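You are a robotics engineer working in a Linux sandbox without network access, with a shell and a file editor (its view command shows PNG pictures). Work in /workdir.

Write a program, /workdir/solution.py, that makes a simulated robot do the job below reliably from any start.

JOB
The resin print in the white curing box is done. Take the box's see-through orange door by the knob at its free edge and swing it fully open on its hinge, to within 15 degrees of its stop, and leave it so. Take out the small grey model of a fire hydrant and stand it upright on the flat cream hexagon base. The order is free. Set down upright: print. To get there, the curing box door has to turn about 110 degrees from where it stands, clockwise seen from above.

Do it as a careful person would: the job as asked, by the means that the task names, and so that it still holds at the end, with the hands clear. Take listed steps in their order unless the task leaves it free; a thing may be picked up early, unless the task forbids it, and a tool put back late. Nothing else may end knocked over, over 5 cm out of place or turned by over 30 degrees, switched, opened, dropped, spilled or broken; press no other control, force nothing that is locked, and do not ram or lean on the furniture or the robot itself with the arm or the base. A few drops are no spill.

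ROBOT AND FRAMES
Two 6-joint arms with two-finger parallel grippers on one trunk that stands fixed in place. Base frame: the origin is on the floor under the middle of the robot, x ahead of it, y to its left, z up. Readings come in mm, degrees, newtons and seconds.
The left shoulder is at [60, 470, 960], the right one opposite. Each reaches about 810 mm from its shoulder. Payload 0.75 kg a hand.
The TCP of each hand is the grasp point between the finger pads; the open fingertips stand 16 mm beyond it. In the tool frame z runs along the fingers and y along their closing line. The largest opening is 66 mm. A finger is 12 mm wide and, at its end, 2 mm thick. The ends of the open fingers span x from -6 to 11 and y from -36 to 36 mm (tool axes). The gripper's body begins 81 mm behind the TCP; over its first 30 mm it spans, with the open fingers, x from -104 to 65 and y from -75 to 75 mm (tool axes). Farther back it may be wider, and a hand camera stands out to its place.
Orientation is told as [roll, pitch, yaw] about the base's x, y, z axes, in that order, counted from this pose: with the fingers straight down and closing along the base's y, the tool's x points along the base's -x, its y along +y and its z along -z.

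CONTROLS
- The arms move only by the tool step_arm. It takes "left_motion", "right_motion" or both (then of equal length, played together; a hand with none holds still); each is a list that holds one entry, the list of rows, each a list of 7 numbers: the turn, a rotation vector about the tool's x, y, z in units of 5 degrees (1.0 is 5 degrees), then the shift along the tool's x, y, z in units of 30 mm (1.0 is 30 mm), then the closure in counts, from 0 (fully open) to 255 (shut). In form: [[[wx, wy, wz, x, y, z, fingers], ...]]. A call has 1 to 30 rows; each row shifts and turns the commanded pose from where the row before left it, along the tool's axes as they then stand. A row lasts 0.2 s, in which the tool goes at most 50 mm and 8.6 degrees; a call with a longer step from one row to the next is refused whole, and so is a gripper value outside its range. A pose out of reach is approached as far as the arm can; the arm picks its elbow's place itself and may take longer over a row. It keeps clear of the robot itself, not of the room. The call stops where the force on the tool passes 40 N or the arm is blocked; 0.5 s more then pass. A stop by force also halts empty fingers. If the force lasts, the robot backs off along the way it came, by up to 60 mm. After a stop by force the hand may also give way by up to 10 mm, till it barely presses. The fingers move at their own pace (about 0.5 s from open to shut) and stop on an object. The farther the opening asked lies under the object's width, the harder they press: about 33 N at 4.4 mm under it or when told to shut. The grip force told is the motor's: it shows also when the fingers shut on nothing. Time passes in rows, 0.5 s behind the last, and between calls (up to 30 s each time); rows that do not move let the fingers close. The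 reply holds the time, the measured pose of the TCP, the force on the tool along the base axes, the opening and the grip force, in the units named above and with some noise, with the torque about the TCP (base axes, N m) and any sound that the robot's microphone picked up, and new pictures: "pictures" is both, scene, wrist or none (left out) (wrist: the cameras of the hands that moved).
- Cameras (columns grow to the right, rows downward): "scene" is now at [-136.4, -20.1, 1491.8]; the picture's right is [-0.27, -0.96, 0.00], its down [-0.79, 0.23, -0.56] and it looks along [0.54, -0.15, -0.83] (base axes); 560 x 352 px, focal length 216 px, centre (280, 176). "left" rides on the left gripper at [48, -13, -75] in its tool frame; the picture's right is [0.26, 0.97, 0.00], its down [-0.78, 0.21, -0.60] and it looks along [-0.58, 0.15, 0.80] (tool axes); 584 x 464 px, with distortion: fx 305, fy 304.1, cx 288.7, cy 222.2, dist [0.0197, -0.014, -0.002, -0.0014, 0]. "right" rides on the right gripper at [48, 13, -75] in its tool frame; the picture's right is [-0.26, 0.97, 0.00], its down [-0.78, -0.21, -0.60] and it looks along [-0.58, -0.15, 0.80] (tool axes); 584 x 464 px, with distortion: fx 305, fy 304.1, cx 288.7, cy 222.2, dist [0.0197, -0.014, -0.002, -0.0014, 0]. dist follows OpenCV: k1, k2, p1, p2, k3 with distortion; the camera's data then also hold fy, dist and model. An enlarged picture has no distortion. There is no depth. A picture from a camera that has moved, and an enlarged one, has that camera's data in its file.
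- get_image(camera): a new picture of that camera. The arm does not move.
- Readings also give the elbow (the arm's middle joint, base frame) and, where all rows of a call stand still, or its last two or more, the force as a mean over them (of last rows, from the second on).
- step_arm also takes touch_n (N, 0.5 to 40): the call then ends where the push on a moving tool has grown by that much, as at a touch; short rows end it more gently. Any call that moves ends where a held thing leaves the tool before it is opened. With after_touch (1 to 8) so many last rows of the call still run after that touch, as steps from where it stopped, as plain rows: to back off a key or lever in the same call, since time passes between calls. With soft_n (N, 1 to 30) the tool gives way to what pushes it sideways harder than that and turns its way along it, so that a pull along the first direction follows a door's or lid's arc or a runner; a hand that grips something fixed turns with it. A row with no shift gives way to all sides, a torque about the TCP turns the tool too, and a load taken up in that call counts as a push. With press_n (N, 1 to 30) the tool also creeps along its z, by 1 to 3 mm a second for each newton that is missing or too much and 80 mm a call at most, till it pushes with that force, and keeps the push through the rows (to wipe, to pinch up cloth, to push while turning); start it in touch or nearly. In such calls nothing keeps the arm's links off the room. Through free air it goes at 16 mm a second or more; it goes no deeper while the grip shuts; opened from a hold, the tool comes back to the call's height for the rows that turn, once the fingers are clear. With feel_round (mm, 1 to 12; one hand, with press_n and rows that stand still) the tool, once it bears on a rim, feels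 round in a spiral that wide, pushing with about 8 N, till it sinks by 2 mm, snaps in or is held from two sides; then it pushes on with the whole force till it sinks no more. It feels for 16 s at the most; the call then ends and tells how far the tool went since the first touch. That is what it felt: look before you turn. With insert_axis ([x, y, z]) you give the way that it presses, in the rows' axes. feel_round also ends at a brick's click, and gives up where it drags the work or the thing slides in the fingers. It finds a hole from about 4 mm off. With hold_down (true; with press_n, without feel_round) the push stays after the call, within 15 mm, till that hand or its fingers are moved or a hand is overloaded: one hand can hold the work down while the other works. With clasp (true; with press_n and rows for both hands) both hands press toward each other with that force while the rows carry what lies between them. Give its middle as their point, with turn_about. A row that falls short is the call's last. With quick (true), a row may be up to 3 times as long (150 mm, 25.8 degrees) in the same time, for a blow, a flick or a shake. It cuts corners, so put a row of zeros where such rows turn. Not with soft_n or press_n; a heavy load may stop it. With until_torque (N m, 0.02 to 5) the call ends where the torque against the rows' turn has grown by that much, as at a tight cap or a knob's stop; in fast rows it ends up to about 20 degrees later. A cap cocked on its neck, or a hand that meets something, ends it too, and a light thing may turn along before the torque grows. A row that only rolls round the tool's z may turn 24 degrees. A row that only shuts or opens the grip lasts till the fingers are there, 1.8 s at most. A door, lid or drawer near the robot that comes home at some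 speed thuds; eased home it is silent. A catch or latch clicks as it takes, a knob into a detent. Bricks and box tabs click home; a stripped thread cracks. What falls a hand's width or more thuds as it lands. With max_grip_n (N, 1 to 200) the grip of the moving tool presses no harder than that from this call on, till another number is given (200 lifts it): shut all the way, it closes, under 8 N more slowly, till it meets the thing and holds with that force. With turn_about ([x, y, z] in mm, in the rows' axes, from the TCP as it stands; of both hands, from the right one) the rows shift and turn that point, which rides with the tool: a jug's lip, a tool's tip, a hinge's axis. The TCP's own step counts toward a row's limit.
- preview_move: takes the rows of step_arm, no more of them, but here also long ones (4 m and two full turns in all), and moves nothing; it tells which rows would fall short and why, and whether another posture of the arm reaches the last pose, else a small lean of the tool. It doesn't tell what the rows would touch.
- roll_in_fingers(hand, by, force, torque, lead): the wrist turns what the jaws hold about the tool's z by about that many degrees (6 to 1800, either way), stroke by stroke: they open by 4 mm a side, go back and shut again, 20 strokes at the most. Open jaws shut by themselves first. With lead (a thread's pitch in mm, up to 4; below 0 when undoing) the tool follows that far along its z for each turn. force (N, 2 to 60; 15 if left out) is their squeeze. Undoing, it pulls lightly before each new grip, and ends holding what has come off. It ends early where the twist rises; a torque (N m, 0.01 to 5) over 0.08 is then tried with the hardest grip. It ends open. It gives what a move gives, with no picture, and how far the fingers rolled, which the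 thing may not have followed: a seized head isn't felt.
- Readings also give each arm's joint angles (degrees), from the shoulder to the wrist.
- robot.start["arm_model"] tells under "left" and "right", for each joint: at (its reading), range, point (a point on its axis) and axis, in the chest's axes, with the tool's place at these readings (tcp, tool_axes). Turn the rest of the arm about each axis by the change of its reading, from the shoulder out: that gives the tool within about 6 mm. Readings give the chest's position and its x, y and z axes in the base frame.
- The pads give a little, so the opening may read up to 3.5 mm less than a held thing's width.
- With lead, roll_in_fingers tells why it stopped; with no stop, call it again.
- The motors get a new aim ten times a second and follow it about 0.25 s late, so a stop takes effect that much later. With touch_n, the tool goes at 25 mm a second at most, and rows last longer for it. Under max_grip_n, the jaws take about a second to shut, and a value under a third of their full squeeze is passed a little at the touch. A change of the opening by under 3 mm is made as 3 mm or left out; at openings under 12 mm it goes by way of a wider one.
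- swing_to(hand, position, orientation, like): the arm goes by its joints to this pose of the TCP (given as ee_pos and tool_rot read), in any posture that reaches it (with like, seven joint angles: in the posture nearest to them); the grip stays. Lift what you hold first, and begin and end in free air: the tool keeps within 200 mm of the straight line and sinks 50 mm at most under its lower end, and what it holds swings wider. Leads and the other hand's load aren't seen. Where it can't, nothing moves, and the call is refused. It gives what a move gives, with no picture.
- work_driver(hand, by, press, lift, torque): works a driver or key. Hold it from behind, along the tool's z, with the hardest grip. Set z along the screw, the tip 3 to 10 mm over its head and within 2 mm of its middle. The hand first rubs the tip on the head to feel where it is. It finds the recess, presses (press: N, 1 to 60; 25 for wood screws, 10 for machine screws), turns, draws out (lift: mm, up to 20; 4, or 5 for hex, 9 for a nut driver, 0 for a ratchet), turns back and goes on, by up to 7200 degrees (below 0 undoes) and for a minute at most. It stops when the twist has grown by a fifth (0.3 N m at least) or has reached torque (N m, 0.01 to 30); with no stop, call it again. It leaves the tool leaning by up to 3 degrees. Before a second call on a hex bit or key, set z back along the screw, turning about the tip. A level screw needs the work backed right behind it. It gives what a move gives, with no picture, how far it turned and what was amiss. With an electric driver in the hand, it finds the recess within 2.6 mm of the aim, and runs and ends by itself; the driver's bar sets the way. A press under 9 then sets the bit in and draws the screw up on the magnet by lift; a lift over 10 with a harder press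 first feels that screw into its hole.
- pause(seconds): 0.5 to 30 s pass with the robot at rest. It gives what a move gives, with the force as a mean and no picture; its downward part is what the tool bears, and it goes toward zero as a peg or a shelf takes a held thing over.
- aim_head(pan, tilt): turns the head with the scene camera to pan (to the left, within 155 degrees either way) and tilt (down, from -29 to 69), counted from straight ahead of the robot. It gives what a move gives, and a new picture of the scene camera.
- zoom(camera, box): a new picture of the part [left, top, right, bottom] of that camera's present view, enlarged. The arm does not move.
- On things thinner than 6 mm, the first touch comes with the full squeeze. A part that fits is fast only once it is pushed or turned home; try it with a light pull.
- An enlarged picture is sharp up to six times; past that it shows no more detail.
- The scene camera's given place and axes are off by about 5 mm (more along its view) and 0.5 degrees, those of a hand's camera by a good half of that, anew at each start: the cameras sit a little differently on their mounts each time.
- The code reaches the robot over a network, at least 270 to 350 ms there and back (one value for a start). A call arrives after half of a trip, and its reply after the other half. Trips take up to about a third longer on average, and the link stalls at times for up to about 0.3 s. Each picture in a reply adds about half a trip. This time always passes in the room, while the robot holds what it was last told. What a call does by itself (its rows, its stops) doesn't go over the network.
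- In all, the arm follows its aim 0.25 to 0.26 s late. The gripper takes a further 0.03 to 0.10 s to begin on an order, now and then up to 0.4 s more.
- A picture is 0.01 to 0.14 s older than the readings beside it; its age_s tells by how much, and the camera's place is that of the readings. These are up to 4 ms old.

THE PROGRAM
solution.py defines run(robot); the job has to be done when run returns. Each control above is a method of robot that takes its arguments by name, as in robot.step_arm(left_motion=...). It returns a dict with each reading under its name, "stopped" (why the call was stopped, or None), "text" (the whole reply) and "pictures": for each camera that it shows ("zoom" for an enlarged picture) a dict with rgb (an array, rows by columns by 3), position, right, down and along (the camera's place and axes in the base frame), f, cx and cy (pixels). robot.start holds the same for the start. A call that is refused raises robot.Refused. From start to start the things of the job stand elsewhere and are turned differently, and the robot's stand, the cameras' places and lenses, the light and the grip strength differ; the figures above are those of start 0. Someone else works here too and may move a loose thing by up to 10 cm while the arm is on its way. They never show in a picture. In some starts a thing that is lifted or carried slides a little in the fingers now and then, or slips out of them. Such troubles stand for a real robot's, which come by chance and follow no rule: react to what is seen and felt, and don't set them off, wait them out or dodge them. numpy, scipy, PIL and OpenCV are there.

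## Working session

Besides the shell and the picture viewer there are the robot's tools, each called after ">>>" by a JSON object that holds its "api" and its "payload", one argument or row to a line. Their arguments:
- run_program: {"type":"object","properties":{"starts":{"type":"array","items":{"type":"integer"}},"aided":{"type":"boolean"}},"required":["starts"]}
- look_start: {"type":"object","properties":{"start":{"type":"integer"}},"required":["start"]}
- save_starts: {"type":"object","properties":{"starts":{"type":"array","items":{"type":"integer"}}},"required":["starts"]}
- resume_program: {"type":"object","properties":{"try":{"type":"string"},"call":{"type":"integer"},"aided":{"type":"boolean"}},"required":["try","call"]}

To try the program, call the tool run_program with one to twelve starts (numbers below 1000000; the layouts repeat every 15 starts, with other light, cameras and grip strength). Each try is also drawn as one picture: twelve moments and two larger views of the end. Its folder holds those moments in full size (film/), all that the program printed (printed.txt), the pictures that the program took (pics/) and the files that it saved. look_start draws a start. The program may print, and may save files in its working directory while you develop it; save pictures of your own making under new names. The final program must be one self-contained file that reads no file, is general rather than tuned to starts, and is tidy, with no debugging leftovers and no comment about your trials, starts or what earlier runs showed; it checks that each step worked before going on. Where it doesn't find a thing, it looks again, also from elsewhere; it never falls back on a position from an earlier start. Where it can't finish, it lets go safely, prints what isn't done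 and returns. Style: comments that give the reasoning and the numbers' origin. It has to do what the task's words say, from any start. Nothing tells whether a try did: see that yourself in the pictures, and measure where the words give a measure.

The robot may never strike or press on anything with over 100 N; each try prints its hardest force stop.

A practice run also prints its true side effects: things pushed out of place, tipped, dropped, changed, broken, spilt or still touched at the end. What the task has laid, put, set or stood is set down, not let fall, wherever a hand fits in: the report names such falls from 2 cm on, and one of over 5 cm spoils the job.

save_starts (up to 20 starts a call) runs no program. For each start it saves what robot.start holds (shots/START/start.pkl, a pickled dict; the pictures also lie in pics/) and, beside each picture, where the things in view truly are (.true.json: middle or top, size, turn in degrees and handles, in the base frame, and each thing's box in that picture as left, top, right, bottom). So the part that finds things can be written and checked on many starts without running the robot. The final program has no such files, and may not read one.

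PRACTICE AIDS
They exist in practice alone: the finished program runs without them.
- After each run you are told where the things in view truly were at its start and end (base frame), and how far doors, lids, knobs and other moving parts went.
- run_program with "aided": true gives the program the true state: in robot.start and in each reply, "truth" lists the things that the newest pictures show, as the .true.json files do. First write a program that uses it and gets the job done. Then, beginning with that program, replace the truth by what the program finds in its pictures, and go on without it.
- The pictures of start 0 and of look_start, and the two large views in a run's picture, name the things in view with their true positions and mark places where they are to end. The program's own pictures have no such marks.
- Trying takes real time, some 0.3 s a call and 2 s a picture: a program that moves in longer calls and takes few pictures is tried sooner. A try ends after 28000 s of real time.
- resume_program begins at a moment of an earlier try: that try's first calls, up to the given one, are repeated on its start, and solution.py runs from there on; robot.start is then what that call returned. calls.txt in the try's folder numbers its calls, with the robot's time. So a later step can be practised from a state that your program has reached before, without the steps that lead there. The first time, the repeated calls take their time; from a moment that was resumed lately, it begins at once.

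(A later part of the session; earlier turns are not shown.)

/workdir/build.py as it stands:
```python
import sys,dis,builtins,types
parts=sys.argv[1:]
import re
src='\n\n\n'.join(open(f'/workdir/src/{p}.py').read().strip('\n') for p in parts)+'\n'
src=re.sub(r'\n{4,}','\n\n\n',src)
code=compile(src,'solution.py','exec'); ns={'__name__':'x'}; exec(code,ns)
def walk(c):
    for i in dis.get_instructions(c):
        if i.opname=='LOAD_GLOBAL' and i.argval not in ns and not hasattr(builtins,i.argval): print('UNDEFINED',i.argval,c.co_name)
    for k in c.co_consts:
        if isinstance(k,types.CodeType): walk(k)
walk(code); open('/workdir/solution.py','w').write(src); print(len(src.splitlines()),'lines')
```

```bash
cd /workdir && ls && cat b.sh && wc -l src/* && cat src/h_job*
```

```text
an1.py
an10.py
an11.py
an12.py
an2.py
an3.py
an4.py
an5.py
an6.py
an7.py
an8.py
an9.py
b.sh
build.py
dev.txt
ed.py
ev.sh
ev2.sh
lib.py
lib0.py
mont.py
mot0.py
pics
runs
shots
showlog.py
sl.py
solution.py
src
start0
t1.py
t10.py
t11.py
t12.py
t13.py
t14.py
t15.py
t16.py
t17.py
t18.py
t19.py
t2.py
t20.py
t21.py
t22.py
t23.py
t24.py
t25.py
t26.py
t27.py
t28.py
t3.py
t30.py
t31.py
t32.py
t33.py
t34.py
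t35.py
t36.py
t4.py
t5.py
t6.py
t7.py
t8.py
t9.py
tmp
vis0.py
cd /workdir; python build.py a_head b_things c_kin d_plan e_vis f_find g_arm h_job "$@"
   73 src/a_head.py
   41 src/b_things.py
  182 src/c_kin.py
  324 src/d_plan.py
   79 src/dev.py
   26 src/dev2.py
  219 src/e_vis.py
  171 src/f_find.py
  170 src/g_arm.py
  455 src/h_job.py
   57 src/x1.py
   21 src/x2.py
   12 src/x3.py
   14 src/x4.py
   11 src/x5.py
   11 src/x6.py
    8 src/x7.py
    9 src/x8.py
    7 src/x9.py
 1890 total


# ---------------------------------------------------------------------------------------------
# The job.
# ---------------------------------------------------------------------------------------------
TABLE = 760.0  # a work table's usual height; the box's size in the picture then tells the true one
DOOR_AIM = DOOR_STOP - 4  # short of the stop, against which the hand would drag the loose box
DOOR_ENOUGH = DOOR_STOP - 11  # the job allows 15 degrees, and the measure is good to about 3
OFF_CENTRE = 19.0  # up to this its foot, 36 wide, is all on the hexagon, 73 across the flats
KNOB_GRIPS = 6  # two are needed; a door that has not yielded to six is left as it is
MOST_PULL = 70.0  # the box's middle follows its corner by under half, and may end 50 mm off
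ROUNDS = 9  # two do the job and check it; a slip costs up to three more


def first(results):
    """The first of them that is not None, or None."""
    return next(filter(None, results), None)


def top_of(base):
    """Its top with x ahead: which corner of the hexagon points where is of no matter."""
    return Pose(base.to_world(BASE_HEIGHT * Z), base.axes @ turn(Z, -bearing(base.axes[:, 0])))


class Job:
    """What is known of the things, and the steps of the job."""

    def __init__(self, robot):
        self.robot = robot
        self.arms = {side: Arm(robot, side) for side in SHOULDER}
        self.side = "right"  # of the arm that fetches the print
        self.lenses = {name: View.of(picture) for name, picture in robot.start["pictures"].items()}
        self.mounts = {side: arm.tool.inverse().times(self.lenses[side].camera)
                       for side, arm in self.arms.items()}
        self.box = self.base = None  # as the head sees them
        self.chamber = None  # the box as the taking hand last saw it
        self.way_back = []  # stations in the box's frame, while that hand is inside
        self.angle = 0.0  # of the door
        self.knob_grips, self.pulled = 0, 0.0
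        self.held = None  # the print's pose in the tool's frame
        self.standing = False

    def work(self):
        """Look at how things stand and do what is missing; True if nothing is left to try."""
        self.clear_hands()
        self.survey()
        self.open_door()
        self.find_base()
        if self.check_standing():
            return True
        self.take_print()
        if can_stand(self.held):
            self.set_down()
        return False

    def clear_hands(self):
        """From any state: put down what is held, let go, back off and park. The print is tried
        only once, so that a second call lets it go where it is."""
        held, self.held = self.held, None
        if held:
            self.leave_box()
            if self.taker.holds:
                self.release(self.carry_aside(held))
        for arm in self.arms.values():
            if arm.closure:
                arm.grip(0)
                if not (held or self.way_back):
                    arm.move(arm.tool.backed(KNOB_STANDOFF))
        self.leave_box()
        for arm in self.arms.values():
            arm.park(obstacles(self.box, self.angle) if self.box else ())

    @property
    def taker(self):
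        return self.arms[self.side]

    def felt(self, pose):
        """What the head has seen, as the taking hand would read it: by how it reads the box."""
        return pose.shifted(self.chamber.to_world(PLATE * Z) - self.box.to_world(PLATE * Z))

    @property
    def things(self):
        return obstacles(self.chamber, self.angle, self.felt(self.base))

    # --- Looking ---

    def look(self, camera, point, half_height):
        """An enlarged picture round a point. It is sharper and better exposed than a plain one."""
        lens = self.lenses[camera]
        if camera in self.arms:
            lens.camera = self.arms[camera].tool.times(self.mounts[camera])
        half = lens.size * min(half_height / max(lens.pixel_size(point), 1e-3) / lens.size[1], 0.5)
        middle = np.clip(lens.project(point), half, lens.size - half)
        window = np.round(np.r_[middle - half, middle + half]).astype(int).tolist()
        return View.of(self.robot.zoom(camera=camera, box=window)["pictures"]["zoom"])

    def look_past_hand(self, point, half_height, *more):
        """The taking hand's picture, with its fingers, their load and more parts left out."""
        parts = map(self.taker.tool.to_world, hand_parts(self.taker.reading("opening"), self.held))
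        return self.look(self.side, point, half_height).without([*parts, *more])

    def view_from(self, poses):
        """Take the hand to one of these poses; False if it has room at none."""
        q = plan_view(self.side, poses, self.things)
        if q is not None:
            self.taker.go(q, self.things)
        return q is not None

    def sweep(self):
        """Wide views of the table, each with its middle, which lies amid what the arms reach:
        straight ahead first, then to the sides."""
        for pan in (0, -30, 30, -60, 60):
            reply = self.robot.aim_head(pan=pan, tilt=44)
            self.lenses["scene"] = View.of(reply["pictures"]["scene"])
            middle = turn(Z, pan) @ [570, -80, self.box.at[2] if self.box else TABLE]
            yield self.look("scene", middle + 70 * Z, 330), middle

    def survey(self):
        """The box and its door. Where the door's edges do not show, the angle stays as it was:
        0 from the orange face by which the box is found, later as the hand has felt it."""
        self.box = self.box or first(find_box(view, middle, 300) for view, middle in self.sweep())
        if self.box is None:
            raise Trouble("the curing box is not to be seen")
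        for half_height, reach in ((230, 30), (300, 120)):
            view = self.look("scene", self.box.to_world([-100, 20, 130]), half_height)
            self.box = refind_box(view, self.box, reach) or self.box
            angle = find_door(view, self.box)
            if angle is not None:
                self.angle = max(angle, 0.0)
                return

    def find_base(self):
        """A sighting in a wide view counts once an enlarged one bears it out."""
        for view, middle in self.sweep():
            rough = find_base(view, middle, 380, 5, 0)
            base = rough and find_base(self.look("scene", rough.at, 90), rough.at, 30, 5, 0)
            if base:
                self.base = base
                return
        if self.base is None:
            raise Trouble("the hexagon base is not to be seen")

    def check_standing(self):
        """Whether the head sees the print upright and wholly on the base."""
        top = top_of(self.base)
        foot = find_print(self.look("scene", top.at + 20 * Z, 90), top, 20)
        self.standing = bool(foot) and length(top.to_local(foot.at)[:2]) < OFF_CENTRE
        return self.standing

    # --- The door ---

    def open_door(self):
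        """No one grip suits the whole arc, so the knob is taken anew about halfway."""
        while self.angle < DOOR_ENOUGH and self.knob_grips < KNOB_GRIPS:
            self.knob_grips += 1
            aim = min(DOOR_AIM, door_room(self.box))
            goals = (52, 40, 30) if self.angle < 20 else (aim, aim - 4, self.angle + 25)
            swing = first(plan_swing(self.box, self.angle, min(goal, aim)) for goal in goals)
            if swing is None:
                raise Trouble("no hand reaches the knob")
            arm = self.arms[swing.side]
            arm.set_out(swing.joints, obstacles(self.box, self.angle))
            self.take_knob(arm, swing)
            self.swing_door(arm, swing)
            if aim < DOOR_ENOUGH + 3:
                self.draw_box(arm, DOOR_AIM - aim)
            self.clear_hands()
            self.survey()

    def take_knob(self, arm, swing):
        """Towards it with a look before each step, till it lies between the pads; then grip."""
        grip = knob_grip(self.box, self.angle, swing.tilt, swing.twist)
        knob = Pose(grip.at, door_pose(self.box, self.angle).axes)
        for back in (25, 0, 0, 0):
            knob = (find_knob(self.look(arm.side, knob.at, 55), knob, 40)
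                    or find_knob(self.look(arm.side, knob.at, 90), knob, 70))
            if knob is None:
                raise Trouble("the hand does not see the knob")
            if length(knob.at - arm.tool.at) < 4:
                break
            arm.move(Pose(knob.at, grip.axes).backed(back))
        if not 14 < arm.grip(255) < 25:  # the head is 22 mm wide, and the pads give by 3.5
            raise Trouble("the fingers missed the knob")

    def swing_door(self, arm, swing):
        """Along the arc in short parts. Each starts from where the door has drawn the soft arm,
        so no strain builds up that could shift the box."""
        def grip(angle):
            return knob_grip(self.box, angle, swing.tilt, swing.twist)

        misreading = arm.tool.at - grip(self.angle).at
        for _ in range(8):
            knob = self.box.to_local(arm.tool.at - misreading) - HINGE
            self.angle = wrap(bearing(KNOB) - bearing(knob))
            left = swing.goal - self.angle
            if left < 3:
                break
            off = arm.tool.at - grip(self.angle).at
            part = np.linspace(0, left / np.ceil(left / 20), 7)[1:]
            arc = [grip(self.angle + more).shifted(off) for more in part]
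            arm.follow(joint_path(arm.side, arc, arm.joints), free=False)
            if arm.reading("opening") < 8:
                raise Trouble("the knob slipped out")

    def draw_box(self, arm, missing):
        """The door would meet the trunk so many degrees early. A pull along the door draws the
        box's corner away and turns it; by the box's size, a millimetre frees 0.4 degrees
        or more."""
        pull = min(missing / 0.4, 40, MOST_PULL - self.pulled)
        self.pulled += pull
        along = door_pose(self.box, self.angle).axes @ (KNOB * [1, 1, 0])
        arm.move(arm.tool.shifted(pull * along / length(along)), step=3.0, free=False)

    # --- Taking the print ---

    def take_print(self):
        """Ends with the print in the fingers, clear of the box."""
        self.side = choose_taker(self.box, self.angle)
        self.chamber = self.box
        if not (self.take_from_box() or self.take_from_table()):
            raise Trouble("the print is not to be seen")

    def peek(self):
        """The print in the box, from up to three places."""
        for left in (-10, 25, -50):
            if not self.view_from(peek_poses(self.chamber, left)):
                continue
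            view = self.look(self.side, self.chamber.to_world([-10, 0, PLATE + 15]), 110)
            box = find_chamber(view, self.chamber, 25, 5)
            if box:
                self.chamber = box
                foot = find_print(view, Pose(box.to_world(PLATE * Z), box.axes), 65)
                if foot:
                    return foot
        return None

    def take_from_box(self):
        """False if the print is not in there."""
        for _ in range(4):
            foot = self.peek()
            if foot is None:
                return False
            plan = plan_reach(self.side, self.chamber, self.angle, foot)
            if plan is None:
                raise Trouble("the hand does not fit in where the print stands")
            grip, outside = plan
            self.taker.go(outside, self.things)
            if self.reach_in(self.chamber.to_local(foot.at), grip):
                self.bring_out()
                return True
            print("The print is not where it stood; backing out to look again.")
            self.leave_box()
        raise Trouble("the print could not be taken")

    def reach_in(self, planned, grip):
        """In by short steps with a look after each, and grip; False if the print has moved."""
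        arm, spot = self.taker, planned
        stations = way_out(ORIGIN, grip.shifted(planned))
        steps = through(stations[:1:-1], 45)[1:] + [stations[0]] * 2
        self.way_back = stations[2:]
        for step in [None] + steps:
            if step:
                aim = self.chamber.times(step.shifted(spot - planned))
                arm.settle(within_reach(self.side, aim))
            view = self.look(self.side, self.chamber.to_world(spot + [-15, 0, 10]), 80)
            box = self.chamber = find_chamber(view, self.chamber, 8, 2) or self.chamber
            foot = find_print(view, Pose(box.to_world(spot), box.axes), 0)
            if foot:
                spot = box.to_local(foot.at)
            if length(spot - planned) > 8 or not foot and view.shows(box.to_world(spot + 45 * Z)):
                return False
        if length((box.to_local(arm.tool.at) - spot)[:2]) > 14:  # the fingertips reach 16 to 19
            raise Trouble("the fingers do not get to the print")
        self.grip_print(Pose(box.to_world(spot), box.axes))
        return True

    def grip_print(self, foot):
        """The print is hard resin and takes the full squeeze."""
        self.taker.grip(255)
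        if not self.taker.holds:
            raise Trouble("the fingers missed the print")
        held = self.taker.tool.inverse().times(foot)
        self.held = held.shifted(-held.to_world(GRIP.at)[1] * Y)  # the pads have centred it
        self.check_hold()

    def bring_out(self):
        stations = way_out(self.chamber, self.taker.tool)
        self.taker.creep_up(stations[1])
        self.taker.move(*stations[2:], step=8.0)
        self.way_back = []
        self.check_hold()

    def leave_box(self):
        """Back along the stations that the hand has passed on its way in."""
        if self.way_back:
            depth = self.chamber.to_local(self.taker.tool.at)[0]
            *inside, outside = self.way_back
            stations = [pose for pose in inside if pose.at[0] < depth] + [outside]
            self.taker.move(*map(self.chamber.times, stations), step=8.0)
            self.way_back = []

    def check_hold(self):
        """The print may have slid in the fingers; its place in them is measured anew."""
        arm = self.taker
        if not arm.holds:
            raise Trouble("the print has slipped out")
        guess = arm.tool.times(self.held)
        seen = find_held(self.look(self.side, guess.to_world(35 * Z), 42), guess, arm.tool)
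        if seen:
            self.held = arm.tool.inverse().times(seen)

    # --- Taking it off the table ---

    def take_from_table(self):
        """Search from the box to the base, then nearer the table's edge; False if not found."""
        box, base = self.felt(self.box), self.felt(self.base)
        way = np.linspace(box.to_world([STRIP + 15, 10, 0]), base.at, 3)
        for spot in [*way, *(way - 50 * box.axes[:, 0])]:
            if not self.view_from(overlook_poses(self.side, spot)):
                continue
            view = self.look_past_hand(spot, 130, self.chamber.to_world(BOX_SHAPE[-1][0]))
            foot = find_loose(view, Pose(spot, self.chamber.axes))
            foot = foot and self.see_closely(foot, 20, 55)
            if foot and self.pick_up(foot):
                return True
        return False

    def see_closely(self, foot, reach, half_height):
        return refind_loose(self.look(self.side, foot.to_world(GRIP.at), half_height), foot, reach)

    def pick_up(self, foot):
        """Down to it with a look before each step, grip and lift; False if it has moved."""
        arm = self.taker
        # The base is low and light: it is kept clear of only where there is a choice.
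        plan = first(plan_pick(self.side, foot, self.things[:end]) for end in (None, -1))
        if plan is None:
            raise Trouble("the hand does not fit in where the print has come to rest")
        grip, standoff = plan
        planned = foot.to_world(GRIP.at)
        arm.go(standoff, self.things)
        for back, reach in ((50, 25), (20, 12), (0, 10), (0, 10)):
            seen = self.see_closely(foot, reach, 45 + reach)
            if seen is None and back > 0:
                arm.move(grip.backed(PICK_STANDOFF))
                return False
            foot = seen or foot
            aim = grip.shifted(foot.to_world(GRIP.at) - planned).backed(back)
            arm.settle(within_reach(self.side, aim))
        self.grip_print(foot)
        arm.move(arm.tool.shifted(35 * Z), step=8.0)
        if can_stand(self.held) and not stands(foot):
            self.carry_aside(self.held)
        self.check_hold()
        return True

    def carry_aside(self, held):
        """To over a free spot, or else stay; gives the tool's pose for resting the print there."""
        arm, box = self.taker, self.felt(self.box)
        missing = box.at[2] + 55 - arm.tool.at[2]  # to hang clear of the table and the base
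        if missing > 5:
            arm.move(arm.tool.shifted(missing * Z), step=8.0)
        plan = plan_aside(self.side, box, held, arm.joints, self.things)
        if plan is None:
            return resting_pose(np.r_[arm.tool.at[:2], box.at[2]], arm.tool.axes, held)
        arm.follow(plan[1], row=20)
        return plan[0]

    # --- Setting it down ---

    def carry_to(self, base):
        """To beside the base, if need be with the wrist bent over; gives the setting attitude."""
        def plan_from(q):
            return plan_carry(self.side, self.chamber, self.angle, top_of(base), self.held, q)

        arm = self.taker
        plan = plan_from(arm.joints)
        if plan is None:
            bend = plan_bend_over(self.side, arm.joints, self.held, self.things)
            plan = bend and plan_from(bend[1])
            if plan is None:
                raise Trouble("the hand does not reach the base")
            arm.follow(bend[0], row=20)
            arm.swing(bend[1])
            if arm.joints[4] * bend[1][4] < 0:
                raise Trouble("the wrist did not bend over")
        attitude, way = plan
        arm.follow(way, row=20)
        self.check_hold()
        return attitude

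    def approach_base(self, base):
        """Carry the print to beside the base; (the base as the hand sees it there, attitude)."""
        arm = self.taker
        for _ in range(3):
            held = self.held
            attitude = self.carry_to(base)
            view = self.look_past_hand(base.at, 130)
            seen = find_base(view, base.at, 130, 20, 3)
            if seen is None:
                arm.move(arm.tool.shifted(50 * Z))  # for a wider view
                view = self.look_past_hand(base.at, 170)
                seen = find_base(view, base.at, 150, 20, 3)
                if seen is None:
                    raise Trouble("the hand does not see the base")
            # The rest of the plan holds if little has changed; four corners tell the distance.
            same = length(seen.at - base.at) < 40 and length(self.held.at - held.at) < 8
            base = seen
            if same and view.shows(base.to_world(BASE_TOP)).sum() >= 4:
                break
        return base, attitude

    def set_down(self):
        """Over the base, a last look from 14 mm up, and down."""
        arm, base = self.taker, self.felt(self.base)
        for _ in range(2):  # unseen under the print, it has by then been seen twice from beside
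            base, attitude = self.approach_base(base)
            arm.move(setting_pose(top_of(base), self.held, *attitude).shifted(CARRY * Z))
            arm.settle(setting_pose(top_of(base), self.held, *attitude).shifted(14 * Z))
            self.check_hold()
            under = find_base_under(self.look_past_hand(top_of(base).at, 70), base)
            if under:
                base = base.shifted((under.at - base.at) * [1, 1, 0])
                break
        self.release(setting_pose(top_of(base), self.held, *attitude))

    def release(self, end):
        """Down to end and on in short steps till the hand stays behind; let go and back off."""
        arm = self.taker
        arm.move(end.shifted(10 * Z), step=8.0)
        with contextlib.suppress(Trouble):  # a stop is a touch as well
            for depth in range(2, 21, 3):
                arm.move(end.shifted(-depth * Z), step=4.0, free=False)
                if arm.tool.at[2] - end.at[2] + depth > 2:
                    break
        arm.grip(0)
        self.held = None
        arm.move(arm.tool.backed(60), step=8.0)


def run(robot):
    job = Job(robot)
    for _ in range(ROUNDS):
        try:
            if job.work():
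                break
        except (Trouble, robot.Refused) as trouble:
            print(f"Trouble: {trouble}.")
    for _ in range(3):
        with contextlib.suppress(Trouble, robot.Refused):
            job.clear_hands()
            break
    print("The door is open." if job.angle >= DOOR_ENOUGH else
          f"Not done: the door is open by only about {job.angle:.0f} degrees.")
    print("The print stands on the base." if job.standing else
          "Not done: the print has not been seen standing on the base.")
```

```bash
cd /workdir && cat src/f_find* && cat ed.py
```

```text
# ---------------------------------------------------------------------------------------------
# Finding the things. Each finder gives None where it is not sure.
# ---------------------------------------------------------------------------------------------
FAR_REACHES = (12, 8, 6, 4, 3, 2, 2)  # for close views, in which a small error is many pixels


def orangeness(rgb):
    """Near 1 where the door has taken the blue out of the light, 0 on grey."""
    rgb = np.asarray(rgb, float)
    return np.clip((rgb[..., 0] - rgb[..., 2]) / (rgb[..., 0] + 12), 0, 1)


def find_box(view, middle, reach):
    """The shut box within reach of a point on the table: a white square lid with the orange door
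    on one of the sides that face the camera."""
    def is_white(fit):  # the lid shows brighter than 220, wood and floor darker than 130
        return view.colour(fit.pose.to_world(block_points((-80, 80, -80, 80, 235, 235))))[1] > 160

    plan = view.plan(middle + BOX_HEIGHT * Z, reach + 150, 3.0)
    guesses = [Pose(middle, turn(Z, yaw)) for yaw in range(0, 90, 5)]
    fits = [view.fit(BOX_SHAPE, guess, np.array([15, 15, 20, 0, 0, 3]))
            for guess in plan.search([[BOX_TOP]], guesses, reach, 4)]
    fit = best_of(filter(is_white, fits), 0.45)
    if fit is None:
        return None
    face = block_points((-104, -104, -80, 80, 80, 210))
    sides = [Pose(fit.pose.at, fit.pose.axes @ turn(Z, yaw)) for yaw in (0, 90, 180, 270)]
    seen = [(view.colour(side.to_world(face)), side) for side in sides
            if side.to_local(view.camera.at)[0] < -BOX_HALF]
    colour, box = min(seen, key=lambda item: item[0][2])  # the door lets the least blue through
    return box if orangeness(colour) > 0.15 else None


def refind_box(view, box, reach):
    """The box within reach and 15 degrees of where it was, whatever its door does."""
    guesses = [Pose(box.at, turn(Z, yaw) @ box.axes) for yaw in range(-12, 13, 4)]
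    fit = best_of([view.fit(BOX_SHAPE, Pose(view.on_plane(guess.at, box), guess.axes),
                            np.array([10, 10, 10, 0, 0, 3]))
                   for guess in view.search(BOX_SHAPE, guesses, reach, 4)], 0.45)
    return fit and fit.pose


def find_door(view, box):
    """The door's angle, from the edges of what is orange; others are the box's own."""
    view = view.in_grey(orangeness(view.rgb) ** 3)
    doors = [door_pose(box, angle) for angle in np.arange(-2, DOOR_STOP + 4)]
    fit = best_of([view.fit(DOOR_SHAPE[:1], door, np.array([1, 1, 1, 0, 0, 2]), (4, 3, 2))
                   for door in view.search(DOOR_SHAPE[:1], doors, 2, 3)], 0.35)
    return fit and -bearing(box.axes.T @ fit.pose.axes[:, 0])


def find_knob(view, knob, reach):
    """The knob within reach of where the hand expects it; its size tells its distance."""
    guesses = view.nearer_and_farther(knob, range(-30, 31, 10))
    fit = best_of([view.fit([KNOB_PARTS], guess, np.array([15, 15, 15, 3, 3, 3]))
                   for guess in view.search([KNOB_PARTS], guesses, reach, 6, 2)], 0.68)
    return fit and Pose(fit.pose.at, knob.axes)


def find_base(view, middle, reach, doubt, lean):
    """The hexagon within reach of a point on the table. The camera's height over the table is
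    known to doubt mm, and its tilt to lean degrees."""
    fits = []
    # One height serves where the doubt changes the hexagon's size by under a twentieth.
    heights = 5 if doubt > 0.05 * length(middle - view.camera.at) else 1
    for rise in np.linspace(-doubt, doubt, heights):
        spot = middle + rise * Z
        plan = view.plan(spot + BASE_HEIGHT * Z, reach + BASE_RADIUS, 1.5)
        guesses = [Pose(spot, turn(Z, yaw)) for yaw in range(0, 60, 6)]
        fits += [view.fit(BASE_SHAPE, guess, np.array([8, 8, doubt, lean, lean, 5]), FAR_REACHES)
                 for guess in plan.search([[BASE_TOP]], guesses, reach, 3)]

    def is_cream(fit):
        red, green, blue = view.colour(fit.pose.to_world(lathe([(30, BASE_HEIGHT)])))
        return green > 90 and 0.6 * red < blue < 1.1 * red

    fit = best_of(filter(is_cream, fits), 0.4)
    return fit and fit.pose


def find_chamber(view, box, doubt, lean):
    """The box as a hand camera sees it, from its turntable and the edges of its floor."""
    chamber = Pose(box.to_world(PLATE * Z), box.axes)
    guesses = view.nearer_and_farther(chamber, np.linspace(-doubt, doubt, 5))
    spread = np.array([doubt, doubt, doubt, lean, lean, lean]) / 2
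    fit = best_of([view.fit(CHAMBER_SHAPE, guess, spread, (20, 16, *FAR_REACHES))
                   for guess in view.search(CHAMBER_SHAPE[:1], guesses, 2 * doubt, 3, 3)], 0.25)
    if fit is None:
        return None
    seen = Pose(fit.pose.to_world(-PLATE * Z), fit.pose.axes)
    # A fit that is both poor and far from the guess lies on the wrong edges.
    return seen if fit.quality > 0.25 + length(seen.at - box.at) / (12 * doubt) else None


def find_print(view, ground, reach):
    """The print standing on the xy plane of ground, within reach of its origin."""
    steps = np.arange(-(reach // 20), reach // 20 + 1) * 20.0
    guesses = [Pose(ground.to_world([x, y, 0]), ground.axes)
               for x in steps for y in steps if np.hypot(x, y) <= reach + 10]
    fit = best_of([view.fit(PRINT_SHAPE, Pose(view.on_plane(guess.at, ground), ground.axes),
                            np.array([4, 4, 1, 0.5, 0.5, 0]))
                   for guess in view.search(PRINT_SHAPE, guesses, 16, 4)], 0.48)
    return fit and fit.pose


def find_held(view, foot, tool):
    """The print between the fingers, where it may have slid, swung about their closing line or
    been pushed askew. A fit away from the guess has to be clearly better than one at it."""
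    def fit(pose):
        return view.fit(HELD_SHAPE, pose, np.full(6, 2.0), FAR_REACHES)

    guess, closing, others = foot.times(GRIP), tool.axes[:, 1], []
    turns = ([angle * closing for angle in range(-32, 33, 8)]
             + [angle * np.cross(closing, foot.axes[:, 2]) for angle in (-20, -10, 10, 20)])
    same = fit(guess)
    for vector in turns if same.quality < 0.62 else ():
        poses = [Pose(guess.at, turn_by(vector) @ guess.axes)]
        for reach, distances in ((16, (-4, 0, 4, 8, 12)), (3, (-2, 0, 2))):  # anew, for parallax
            poses = poses and view.search(
                HELD_SHAPE, view.nearer_and_farther(poses[0], distances), reach, 1, 2.5)
        others += map(fit, poses)
    best = best_of(others, max(same.quality + 0.08, 0.5)) or best_of([same], 0.35)
    return best and best.pose.times(GRIP.inverse())


def blueness(view):
    """A grey view that is the brighter the bluer a spot is than most. The print stands out in it
    by about 0.12, under warm and cold light alike, and the wood's grain vanishes."""
    red, _, blue = cv2.split(cv2.GaussianBlur(view.rgb.astype(np.float32), (0, 0), 1.5))
    share = (blue - red) / (blue + red + 20)
    return view.in_grey(np.clip(0.3 + 3.5 * (share - np.median(share[view.valid > 0])), 0.2, 1))


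def fit_loose(view, middles, doubt, reach):
    """Fits of the print's middle near these poses, of which the distance is known to doubt mm."""
    guesses = [guess for middle in middles
               for guess in view.nearer_and_farther(middle, np.linspace(-doubt, doubt, 7))]
    return [view.fit(HELD_SHAPE, guess, np.array([6, 6, 6, 3, 3, 5]), FAR_REACHES)
            for guess in blueness(view).search(HELD_SHAPE[:1], guesses, reach, 8, 2.5)]


def find_loose(view, ground):
    """The print, standing or lying, on the xy plane of ground: every attitude is tried at the
    three bluest blobs of its size."""
    blue = np.maximum(blueness(view).rgb[..., 0] / 255 - 0.3, 0) * view.valid
    inner, outer = (cv2.GaussianBlur(blue, (0, 0), size / view.pixel_size(ground.at))
                    for size in (10, 25))
    lying = [Pose(np.zeros(3), turn(Z, yaw)).times(LYING) for yaw in range(0, 360, 15)]
    fits = []
    for _, pixel in peaks(inner - outer - 0.04, 3):
        ray = view.camera.to_world([*(pixel - view.centre), view.f])
        place = view.on_plane(ray, ground.times(GRIP))
        middles = [Pose(place, ground.axes @ foot.axes) for foot in [ORIGIN] + lying]
        fits += fit_loose(view, middles, 24, 20)
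    fit = best_of(fits, 0.45)
    return fit and fit.pose.times(GRIP.inverse())


def refind_loose(view, foot, reach):
    """The same print from close by, where its size tells its distance."""
    fit = best_of(fit_loose(view, [foot.times(GRIP)], reach, reach), 0.48)
    return fit and fit.pose.times(GRIP.inverse())


def find_base_under(view, base):
    """The hexagon under the held print, which with the fingers hides three quarters of its rim."""
    fit = best_of([view.fit([[BASE_TOP]], guess, np.array([4, 4, 3, 1, 1, 1.5]))
                   for guess in view.search([[BASE_TOP]], [base], 25, 4, 2.5)], 0.16)
    return fit and fit.pose
def sub(f,a,b,n=1):
    f='/workdir/src/'+f+'.py'; s=open(f).read(); assert s.count(a)>=1,(f,a); open(f,'w').write(s.replace(a,b,n))
def between(f,a,b,new):
    f='/workdir/src/'+f+'.py'; s=open(f).read(); i=s.index(a); j=s.index(b,i) if b else len(s); open(f,'w').write(s[:i]+new+s[j:])
```

```bash
cd /workdir && cat src/a_head.py src/b_things.py src/e_vis.py; cat src/x9.py; cat sl.py; ls runs | tail -20
```

```text
"""Open the curing box by its knob and stand the hydrant print on the hexagon base.

The head camera finds the things and checks each result; it is good to about 1 cm. The hands lie
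up to 2 cm from where they are read, so every grasp and the setting down are aimed by the hand's
own camera. All things are found by fitting the outline of their known shape to a picture.
Lengths are in mm, angles in degrees, forces in N.
"""
import contextlib
import itertools
from collections import namedtuple

import cv2
import numpy as np
from scipy.ndimage import map_coordinates
from scipy.spatial.transform import Rotation

X, Y, Z = np.eye(3)


class Trouble(Exception):
    """A step did not work."""


def turn(axis, degrees):
    """Rotation matrix about a unit axis."""
    x, y, z = axis
    k = np.array([[0, -z, y], [z, 0, -x], [-y, x, 0]])
    a = np.radians(degrees)
    return np.eye(3) + np.sin(a) * k + (1 - np.cos(a)) * k @ k


def turn_by(vector):
    return Rotation.from_rotvec(vector, degrees=True).as_matrix()


def turn_of(matrix):
    return Rotation.from_matrix(matrix).as_rotvec(degrees=True)


def wrap(degrees):
    return (degrees + 180) % 360 - 180


def bearing(vector):
    return np.degrees(np.arctan2(vector[1], vector[0]))


def length(vector):
    return np.linalg.norm(vector, axis=-1)


class Pose(namedtuple("Pose", "at axes")):
    """A rigid placement: origin, and axes as columns."""

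    def to_world(self, points):
        return self.at + np.asarray(points) @ self.axes.T

    def to_local(self, points):
        return (np.asarray(points) - self.at) @ self.axes

    def shifted(self, by):
        return Pose(self.at + by, self.axes)

    def backed(self, by):
        """Drawn back along its own z: for a tool, along the fingers."""
        return self.shifted(-by * self.axes[:, 2])

    def times(self, local):
        return Pose(self.to_world(local.at), self.axes @ local.axes)

    def inverse(self):
        return Pose(-self.at @ self.axes, self.axes.T)


# ---------------------------------------------------------------------------------------------
# The things' shapes, measured in enlarged pictures.
# The box's frame stands on the table under its middle; x points in through the door, y to the
# hinge's side. The door's frame has the same axes when shut and stands on the hinge's line.
# ---------------------------------------------------------------------------------------------
BOX_HALF, BOX_HEIGHT = 100.0, 235.0
FLOOR, CEILING, PLATE = 57.0, 228.0, 63.0  # heights of the chamber's floor, roof and turntable
PLATE_RADIUS = 75.0
HINGE = np.array([-104.0, 99.0, 0.0])
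KNOB = np.array([-22.0, -177.0, 145.0])  # middle of the knob's head, door frame
DOOR_STOP = 110.0  # from shut, as the job tells
# Blocks as (x from, x to, y from, y to, z from, z to).
BOX_BLOCKS = np.array([
    (-101, 100, -100, 100, 0, FLOOR), (-100, 100, -100, 100, CEILING, BOX_HEIGHT),
    (-98, 100, -99, -92, 0, BOX_HEIGHT), (-98, 100, 92, 99, 0, BOX_HEIGHT),
    (92, 100, -100, 100, 0, BOX_HEIGHT), (-72, 72, -60, 60, 0, PLATE),
    (-99, -84, -92, -79, 102, 130),  # the catch
    (-104, -100, -72, -48, 21, 45)])  # the start key
DOOR_BLOCKS = np.array([(-2, 2, -205, 0, FLOOR, BOX_HEIGHT), (-27, 0, -188, -166, 134, 156)])
BASE_HEIGHT, BASE_RADIUS = 14.0, 42.0  # the hexagon; its frame stands on the table too
BASE_BLOCKS = np.array([(-21, 21, -36, 36, 0, BASE_HEIGHT), (-38, 38, -18, 18, 0, BASE_HEIGHT)])
# The print's frame stands in the middle of its foot. (radius, height) of foot, barrel, flange,
# dome and nut; three nozzles stand out to a radius of 22 at a height of 27.
PRINT_PROFILES = ([(18, 0), (18, 3.5)], [(12.2, 3.5), (12.2, 37)], [(15, 37), (15, 40)],
                  [(12, 40), (10.6, 46.5), (8, 50), (3, 52)], [(3, 52), (3, 57)])
# The pads take it by the side nozzles: the widest place, so it can slide 8 mm and still be held.
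GRIP = Pose(26 * Z, np.eye(3))
PRINT_REACH = 32.0  # no part of it is farther from there
# On its side it rests on the foot's rim and a nozzle. Here the foot points along x.
LYING = Pose(17 * Z, turn(Y, -90) @ turn(Z, 180)).times(GRIP.inverse())


def stands(foot):
    """Nearer to upright than to lying."""
    return foot.axes[2, 2] > 0.7


def door_pose(box, angle):
    return box.times(Pose(HINGE, turn(Z, -angle)))


# ---------------------------------------------------------------------------------------------
# Seeing. A shape is a list of layers, a layer a list of convex parts, a part an array of points.
# Each layer adds the outline of its parts taken together.
# ---------------------------------------------------------------------------------------------
def lathe(profile, corners=32):
    """A part turned about z from (radius, height) pairs."""
    a = np.arange(corners) * 2 * np.pi / corners
    return np.concatenate([np.c_[r * np.cos(a), r * np.sin(a), np.full(corners, z)]
                           for r, z in profile])


def cuboid(*block):
    return np.array(list(itertools.product(*np.reshape(block, (3, 2)))), float)


# The box's outline: of its lid, with the walls, and with the foot. Its edges are rounded.
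BOX_TOP = cuboid(-99, 99, -99, 99, BOX_HEIGHT - 1, BOX_HEIGHT - 1)
BOX_SHAPE = [[cuboid(-99, 99, -99, 99, low, BOX_HEIGHT - 1)] for low in (CEILING + 1, FLOOR, 6)]
# The knob's frame has the door's axes and stands in the middle of its head.
KNOB_PARTS = [lathe(profile) @ turn(Y, -90).T for profile in (
    [(9.5, -5), (11, -3.5), (11, 3.5), (9.5, 5)], [(5, -18), (5, -3)])]
DOOR_SHAPE = [[cuboid(*DOOR_BLOCKS[0])], [part + KNOB for part in KNOB_PARTS]]
BASE_TOP = lathe([(BASE_RADIUS - 1, BASE_HEIGHT)], 6)
BASE_SIDES = lathe([(BASE_RADIUS, 0), (BASE_RADIUS, BASE_HEIGHT - 1)], 6)
BASE_SHAPE = [[BASE_TOP], [np.r_[BASE_SIDES, BASE_TOP]]]
# The chamber's frame has the box's axes and stands in the middle of the turntable's top.
CHAMBER_SHAPE = [[lathe([(PLATE_RADIUS, 0)], 64)],
                 [cuboid(-98, 92, -92, 92, FLOOR - PLATE, FLOOR - PLATE)]]
PRINT_PARTS = [lathe(profile) for profile in PRINT_PROFILES]
PRINT_POINTS = np.concatenate(PRINT_PARTS)
PRINT_SHAPE = [PRINT_PARTS, PRINT_PARTS[2:]]
# Between the fingers it is seen nearly from above, where nut and dome tell most of its lean.
# This shape's frame stands where the fingers hold it.
HELD_SHAPE = [[GRIP.to_local(part) for part in layer]
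              for layer in PRINT_SHAPE + [PRINT_PARTS[3:], PRINT_PARTS[4:], [lathe([(3, 57)])]]]



def hand_parts(opening, held):
    """The two fingers, and the print if they hold it, in the tool's frame."""
    finger = np.r_[cuboid(-6, 9, 0, 3, 15, 15), cuboid(-20, 20, 3, 22, -45, -45)] + opening / 2 * Y
    return [finger, finger * [1, -1, 1]] + ([held.to_world(PRINT_POINTS)] if held else [])


def peaks(image, count):
    """(value, pixel) of its highest peaks above 0."""
    rows, columns = np.nonzero((image == cv2.dilate(image, np.ones((15, 15)))) & (image > 0))
    values = image[rows, columns]
    return [(values[k], np.array([columns[k], rows[k]])) for k in np.argsort(-values)[:count]]


Fit = namedtuple("Fit", "pose quality")  # quality: the share of the outline that lies on edges


class View:
    """A picture without distortion, with its camera."""

    def __init__(self, rgb, camera, f, centre, valid=None):
        """Edges count only where the mask valid is 1."""
        self.rgb, self.camera, self.f, self.centre = rgb, camera, f, centre
        self.size = np.array(rgb.shape[1::-1])
        self.valid = np.ones(rgb.shape[:2], np.uint8) if valid is None else valid
        # The root evens out edges in shade and in light; blurring takes out the grain.
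        tone = np.sqrt(cv2.GaussianBlur(rgb / np.float32(255), (0, 0), 1.2) + 0.01)
        gx, gy = (cv2.Sobel(tone, cv2.CV_32F, *order) * self.valid[..., None] / 8
                  for order in ((1, 0), (0, 1)))
        self.xx, self.xy, self.yy = (gx * gx).sum(2), (gx * gy).sum(2), (gy * gy).sum(2)

    @classmethod
    def of(cls, picture):
        axes = np.array([picture[k] for k in ("right", "down", "along")], float).T
        return cls(picture["rgb"], Pose(np.array(picture["position"], float), axes),
                   picture["f"], np.array([picture["cx"], picture["cy"]]))

    def project(self, points):
        p = self.camera.to_local(points)
        return self.centre + self.f * p[..., :2] / np.maximum(p[..., 2:], 1.0)

    def shows(self, points):
        pixels = self.project(points)
        return ((pixels > 0) & (pixels < self.size)).all(-1)

    def pixel_size(self, point):
        """The millimetres that a pixel spans at a point."""
        return self.camera.to_local(point)[2] / self.f

    @staticmethod
    def sample(image, pixels):
        return map_coordinates(image, [pixels[..., 1] - 0.5, pixels[..., 0] - 0.5], order=1)

    def colour(self, points):
        """The median colour at these points."""
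        pixels = self.project(points)
        return np.array([np.median(self.sample(self.rgb[..., c].astype(float), pixels))
                         for c in range(3)])

    def plan(self, middle, half_width, pixel):
        """The level plane through middle, as a camera far above would see it."""
        n, far = int(2 * half_width / pixel), 1e6
        row, column = (np.mgrid[:n, :n] + 0.5 - n / 2) * pixel
        source = self.project(middle + column[..., None] * X - row[..., None] * Y) - 0.5
        rgb, valid = (cv2.remap(image, source.astype(np.float32), None, cv2.INTER_LINEAR)
                      for image in (self.rgb, self.valid))
        return View(rgb, Pose(middle + far * Z, turn(X, 180)), far / pixel, np.full(2, n / 2),
                    cv2.erode(valid, np.ones((7, 7))))  # the picture's border is no edge

    def in_grey(self, levels):
        """The same view of other brightnesses, given from 0 to 1."""
        grey = np.dstack([255 * levels] * 3).astype(np.uint8)
        return View(grey, self.camera, self.f, self.centre, self.valid)

    def without(self, parts):
        """With no edges in and close to these convex parts, which are given in the base frame."""
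        valid = self.valid.copy()
        for part in parts:
            cv2.fillConvexPoly(valid, cv2.convexHull(self.project(part).astype(np.int32)), 0)
        return View(self.rgb, self.camera, self.f, self.centre, cv2.erode(valid, np.ones((21, 21))))

    def on_plane(self, point, plane):
        """Where the line of sight through a point meets the xy plane of a frame."""
        eye, seen = plane.to_local([self.camera.at, point])
        return plane.to_world(eye + (seen - eye) * eye[2] / (eye[2] - seen[2]))

    def nearer_and_farther(self, pose, distances):
        """The pose at several places on its line of sight."""
        sight = pose.at - self.camera.at
        return [pose.shifted(sight * by / length(sight)) for by in distances]

    def outline(self, shape, pose, spacing=3.0):
        """Points of the outline in the shape's frame, and their normals in the picture."""
        points, normals = [], []
        for layer in shape:
            flat = [self.project(pose.to_world(part)).astype(np.float32) for part in layer]
            hulls = [cv2.convexHull(corners, returnPoints=False)[:, 0] for corners in flat]
            for k, (part, hull) in enumerate(zip(layer, hulls)):
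                ahead = np.roll(hull, -1)
                sides = (flat[k][ahead] - flat[k][hull]).astype(float)
                ends = np.r_[0, np.cumsum(length(sides))]
                along = np.arange(spacing / 2, ends[-1], spacing)
                i = np.searchsorted(ends, along, "right") - 1
                share = ((along - ends[i]) / length(sides[i]))[:, None]
                spots = part[hull[i]] * (1 - share) + part[ahead[i]] * share
                pixels = self.project(pose.to_world(spots))
                shown = np.ones(len(spots), bool)
                for other in set(range(len(layer))) - {k}:
                    polygon = flat[other][hulls[other]]
                    shown &= np.array([cv2.pointPolygonTest(polygon, tuple(pixel), False) < 0
                                       for pixel in pixels], bool)
                points.append(spots[shown])
                normals.append((sides[i, ::-1] * (1, -1) / length(sides[i])[:, None])[shown])
        return np.concatenate(points), np.concatenate(normals)

    def search(self, shape, guesses, reach, count, blur=1.5):
        """Slide each guess across the picture by up to reach mm; the poses that match best.
        Only the edges' direction counts, so neither light nor wood grain favours a place."""
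        strength = self.xx + self.yy + 0.012 ** 2  # weaker edges than this are mostly grain
        field = cv2.GaussianBlur(np.dstack([self.xx - self.yy, 2 * self.xy]) / strength[..., None],
                                 (0, 0), blur)
        found = []
        for guess in guesses:
            points, normals = self.outline(shape, guess, 4.0)
            scale = self.pixel_size(guess.at)
            r = int(reach / scale) + 1
            padded = np.pad(field, ((2 * r, 2 * r), (2 * r, 2 * r), (0, 0)))
            score = np.zeros((2 * r + 1, 2 * r + 1), np.float32)
            for (u, v), (a, b) in zip(self.project(guess.to_world(points)).astype(int), normals):
                if -r <= u < self.size[0] + r and -r <= v < self.size[1] + r:
                    window = padded[v + r:v + 3 * r + 1, u + r:u + 3 * r + 1]
                    score += window @ np.float32([a * a - b * b, 2 * a * b]) / len(points)
            for value, pixel in peaks(score, count):
                found.append((value, guess.shifted(self.camera.axes[:, :2] @ (pixel - r) * scale)))
        return [pose for _, pose in sorted(found, key=lambda item: -item[0])[:count]]

    def nearest_edges(self, pixels, normals, reach):
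        """Offsets along the normals to the best edges within reach, and where there is one."""
        steps = np.arange(-reach - 0.5, reach + 0.6, 0.5)
        spots = pixels[:, None] + normals[:, None] * steps[:, None]
        xx, xy, yy = (self.sample(image, spots) for image in (self.xx, self.xy, self.yy))
        a, b = normals[:, :1], normals[:, 1:]
        across = xx * a * a + 2 * xy * a * b + yy * b * b
        edge = np.sqrt(np.maximum(4 * across - 3 * (xx + yy), 0))  # 0 when 30 degrees askew
        before, here, after = edge[:, :-2], edge[:, 1:-1], edge[:, 2:]
        worth = np.where((here >= before) & (here > after) & (here > 0.005),
                         np.sqrt(np.minimum(here, 0.05)) * np.exp(-(steps[1:-1] / reach) ** 2), 0)
        best = np.arange(len(pixels)), worth.argmax(1)
        peak = (before - after)[best] / np.minimum((before - 2 * here + after)[best], -1e-9)
        return steps[1:-1][best[1]] + 0.25 * np.clip(peak, -1, 1), worth[best] > 0

    def fit(self, shape, guess, spread, reaches=(8, 6, 4, 3, 2, 2)):
        """Draw the outline onto the edges. Spread tells how far the guess may be off: along
        the base frame's axes and about them, 0 where it is sure. Edges are sought ever closer
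        by, within reaches of pixels."""
        def placed(change):
            shift, spin = np.split(change * spread, 2)
            return Pose(guess.at + shift, turn_by(spin) @ guess.axes)

        change = np.zeros(6)
        for reach in reaches:
            points, normals = self.outline(shape, placed(change))
            pixels = self.project(placed(change).to_world(points))
            offsets, found = self.nearest_edges(pixels, normals, reach)
            slopes = np.stack([((self.project(placed(change + nudge).to_world(points)) - pixels)
                                * normals).sum(1) * 100 for nudge in np.eye(6) / 100], 1)
            step = np.zeros(6)
            for _ in range(5):  # least squares that let go of points on other things' edges
                weighted = slopes.T * found / (1 + ((offsets - slopes @ step) * 4 / reach) ** 2)
                step = np.linalg.solve(weighted @ slopes + np.eye(6), weighted @ offsets - change)
            change = change + step
        in_view = np.sum(self.shows(placed(change).to_world(points)))
        on_edges = np.sum(found & (np.abs(offsets - slopes @ step) < 1.2))
        return Fit(placed(change), on_edges / max(in_view, len(points) * 0.6))


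def best_of(fits, least):
    """The best fit of at least this quality, or None. Each finder asks for a quality between what
    clutter gives and what its thing gives, which is the less the more of its outline is hidden."""
    return max((fit for fit in fits if fit.quality >= least), key=lambda f: f.quality, default=None)

_bo=Job.bring_out
DROP=[1]
def bring_out(self):
    _bo(self)
    if DROP[0]:
        DROP[0]=0; P('   PRINT forced drop'); self.taker.grip(0); self.check_hold()
Job.bring_out=bring_out
from lib import *
# usage: sl.py run idx,idx,.. cols scale
SH=dict(find_chamber=lambda p:(CHAMBER_SHAPE,Pose(p.to_world(PLATE*Z),p.axes)),find_print=lambda p:(PRINT_SHAPE,p),find_held=lambda p:(HELD_SHAPE,p.times(GRIP)),find_base=lambda p:(BASE_SHAPE,p),find_knob=lambda p:([KNOB_PARTS],p),find_box=lambda p:(BOX_SHAPE,p),refind_box=lambda p:(BOX_SHAPE,p),find_loose=lambda p:(PRINT_SHAPE,p),refind_loose=lambda p:(HELD_SHAPE,p.times(GRIP)),find_base_under=lambda p:([[BASE_TOP]],p))
ims=[]; s=float(sys.argv[3])
for spec in sys.argv[1].split():
  run,idx=spec.split(':'); L=load(run)
  for i in map(int,idx.split(',')):
    e=L[i]; v=View.of(e['pic']); im=canvas(v,s,0.8)
    for name,a,r,q in e['calls']:
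        if isinstance(r,tuple) and name in SH: show(im,v,*SH[name](Pose(*r[1:])),s,(0,255,0) if 'print' in name or 'held' in name else (255,200,0),7)
    ims.append(label(im,f"{run[-9:]} {i} "+' '.join(f"{c[0][5:]}{c[3][:1]}" for c in e['calls'])))
mont(ims,'tmp/m.png',int(sys.argv[2]),1)
035_start42
035_start48
036_start148
036_start54
036_start55
036_start56
036_start57
036_start59
036_start60
036_start61
036_start62
036_start63
036_start64
036_start65
037_start1005
037_start103
037_start148
037_start37
037_start43
037_start47
```

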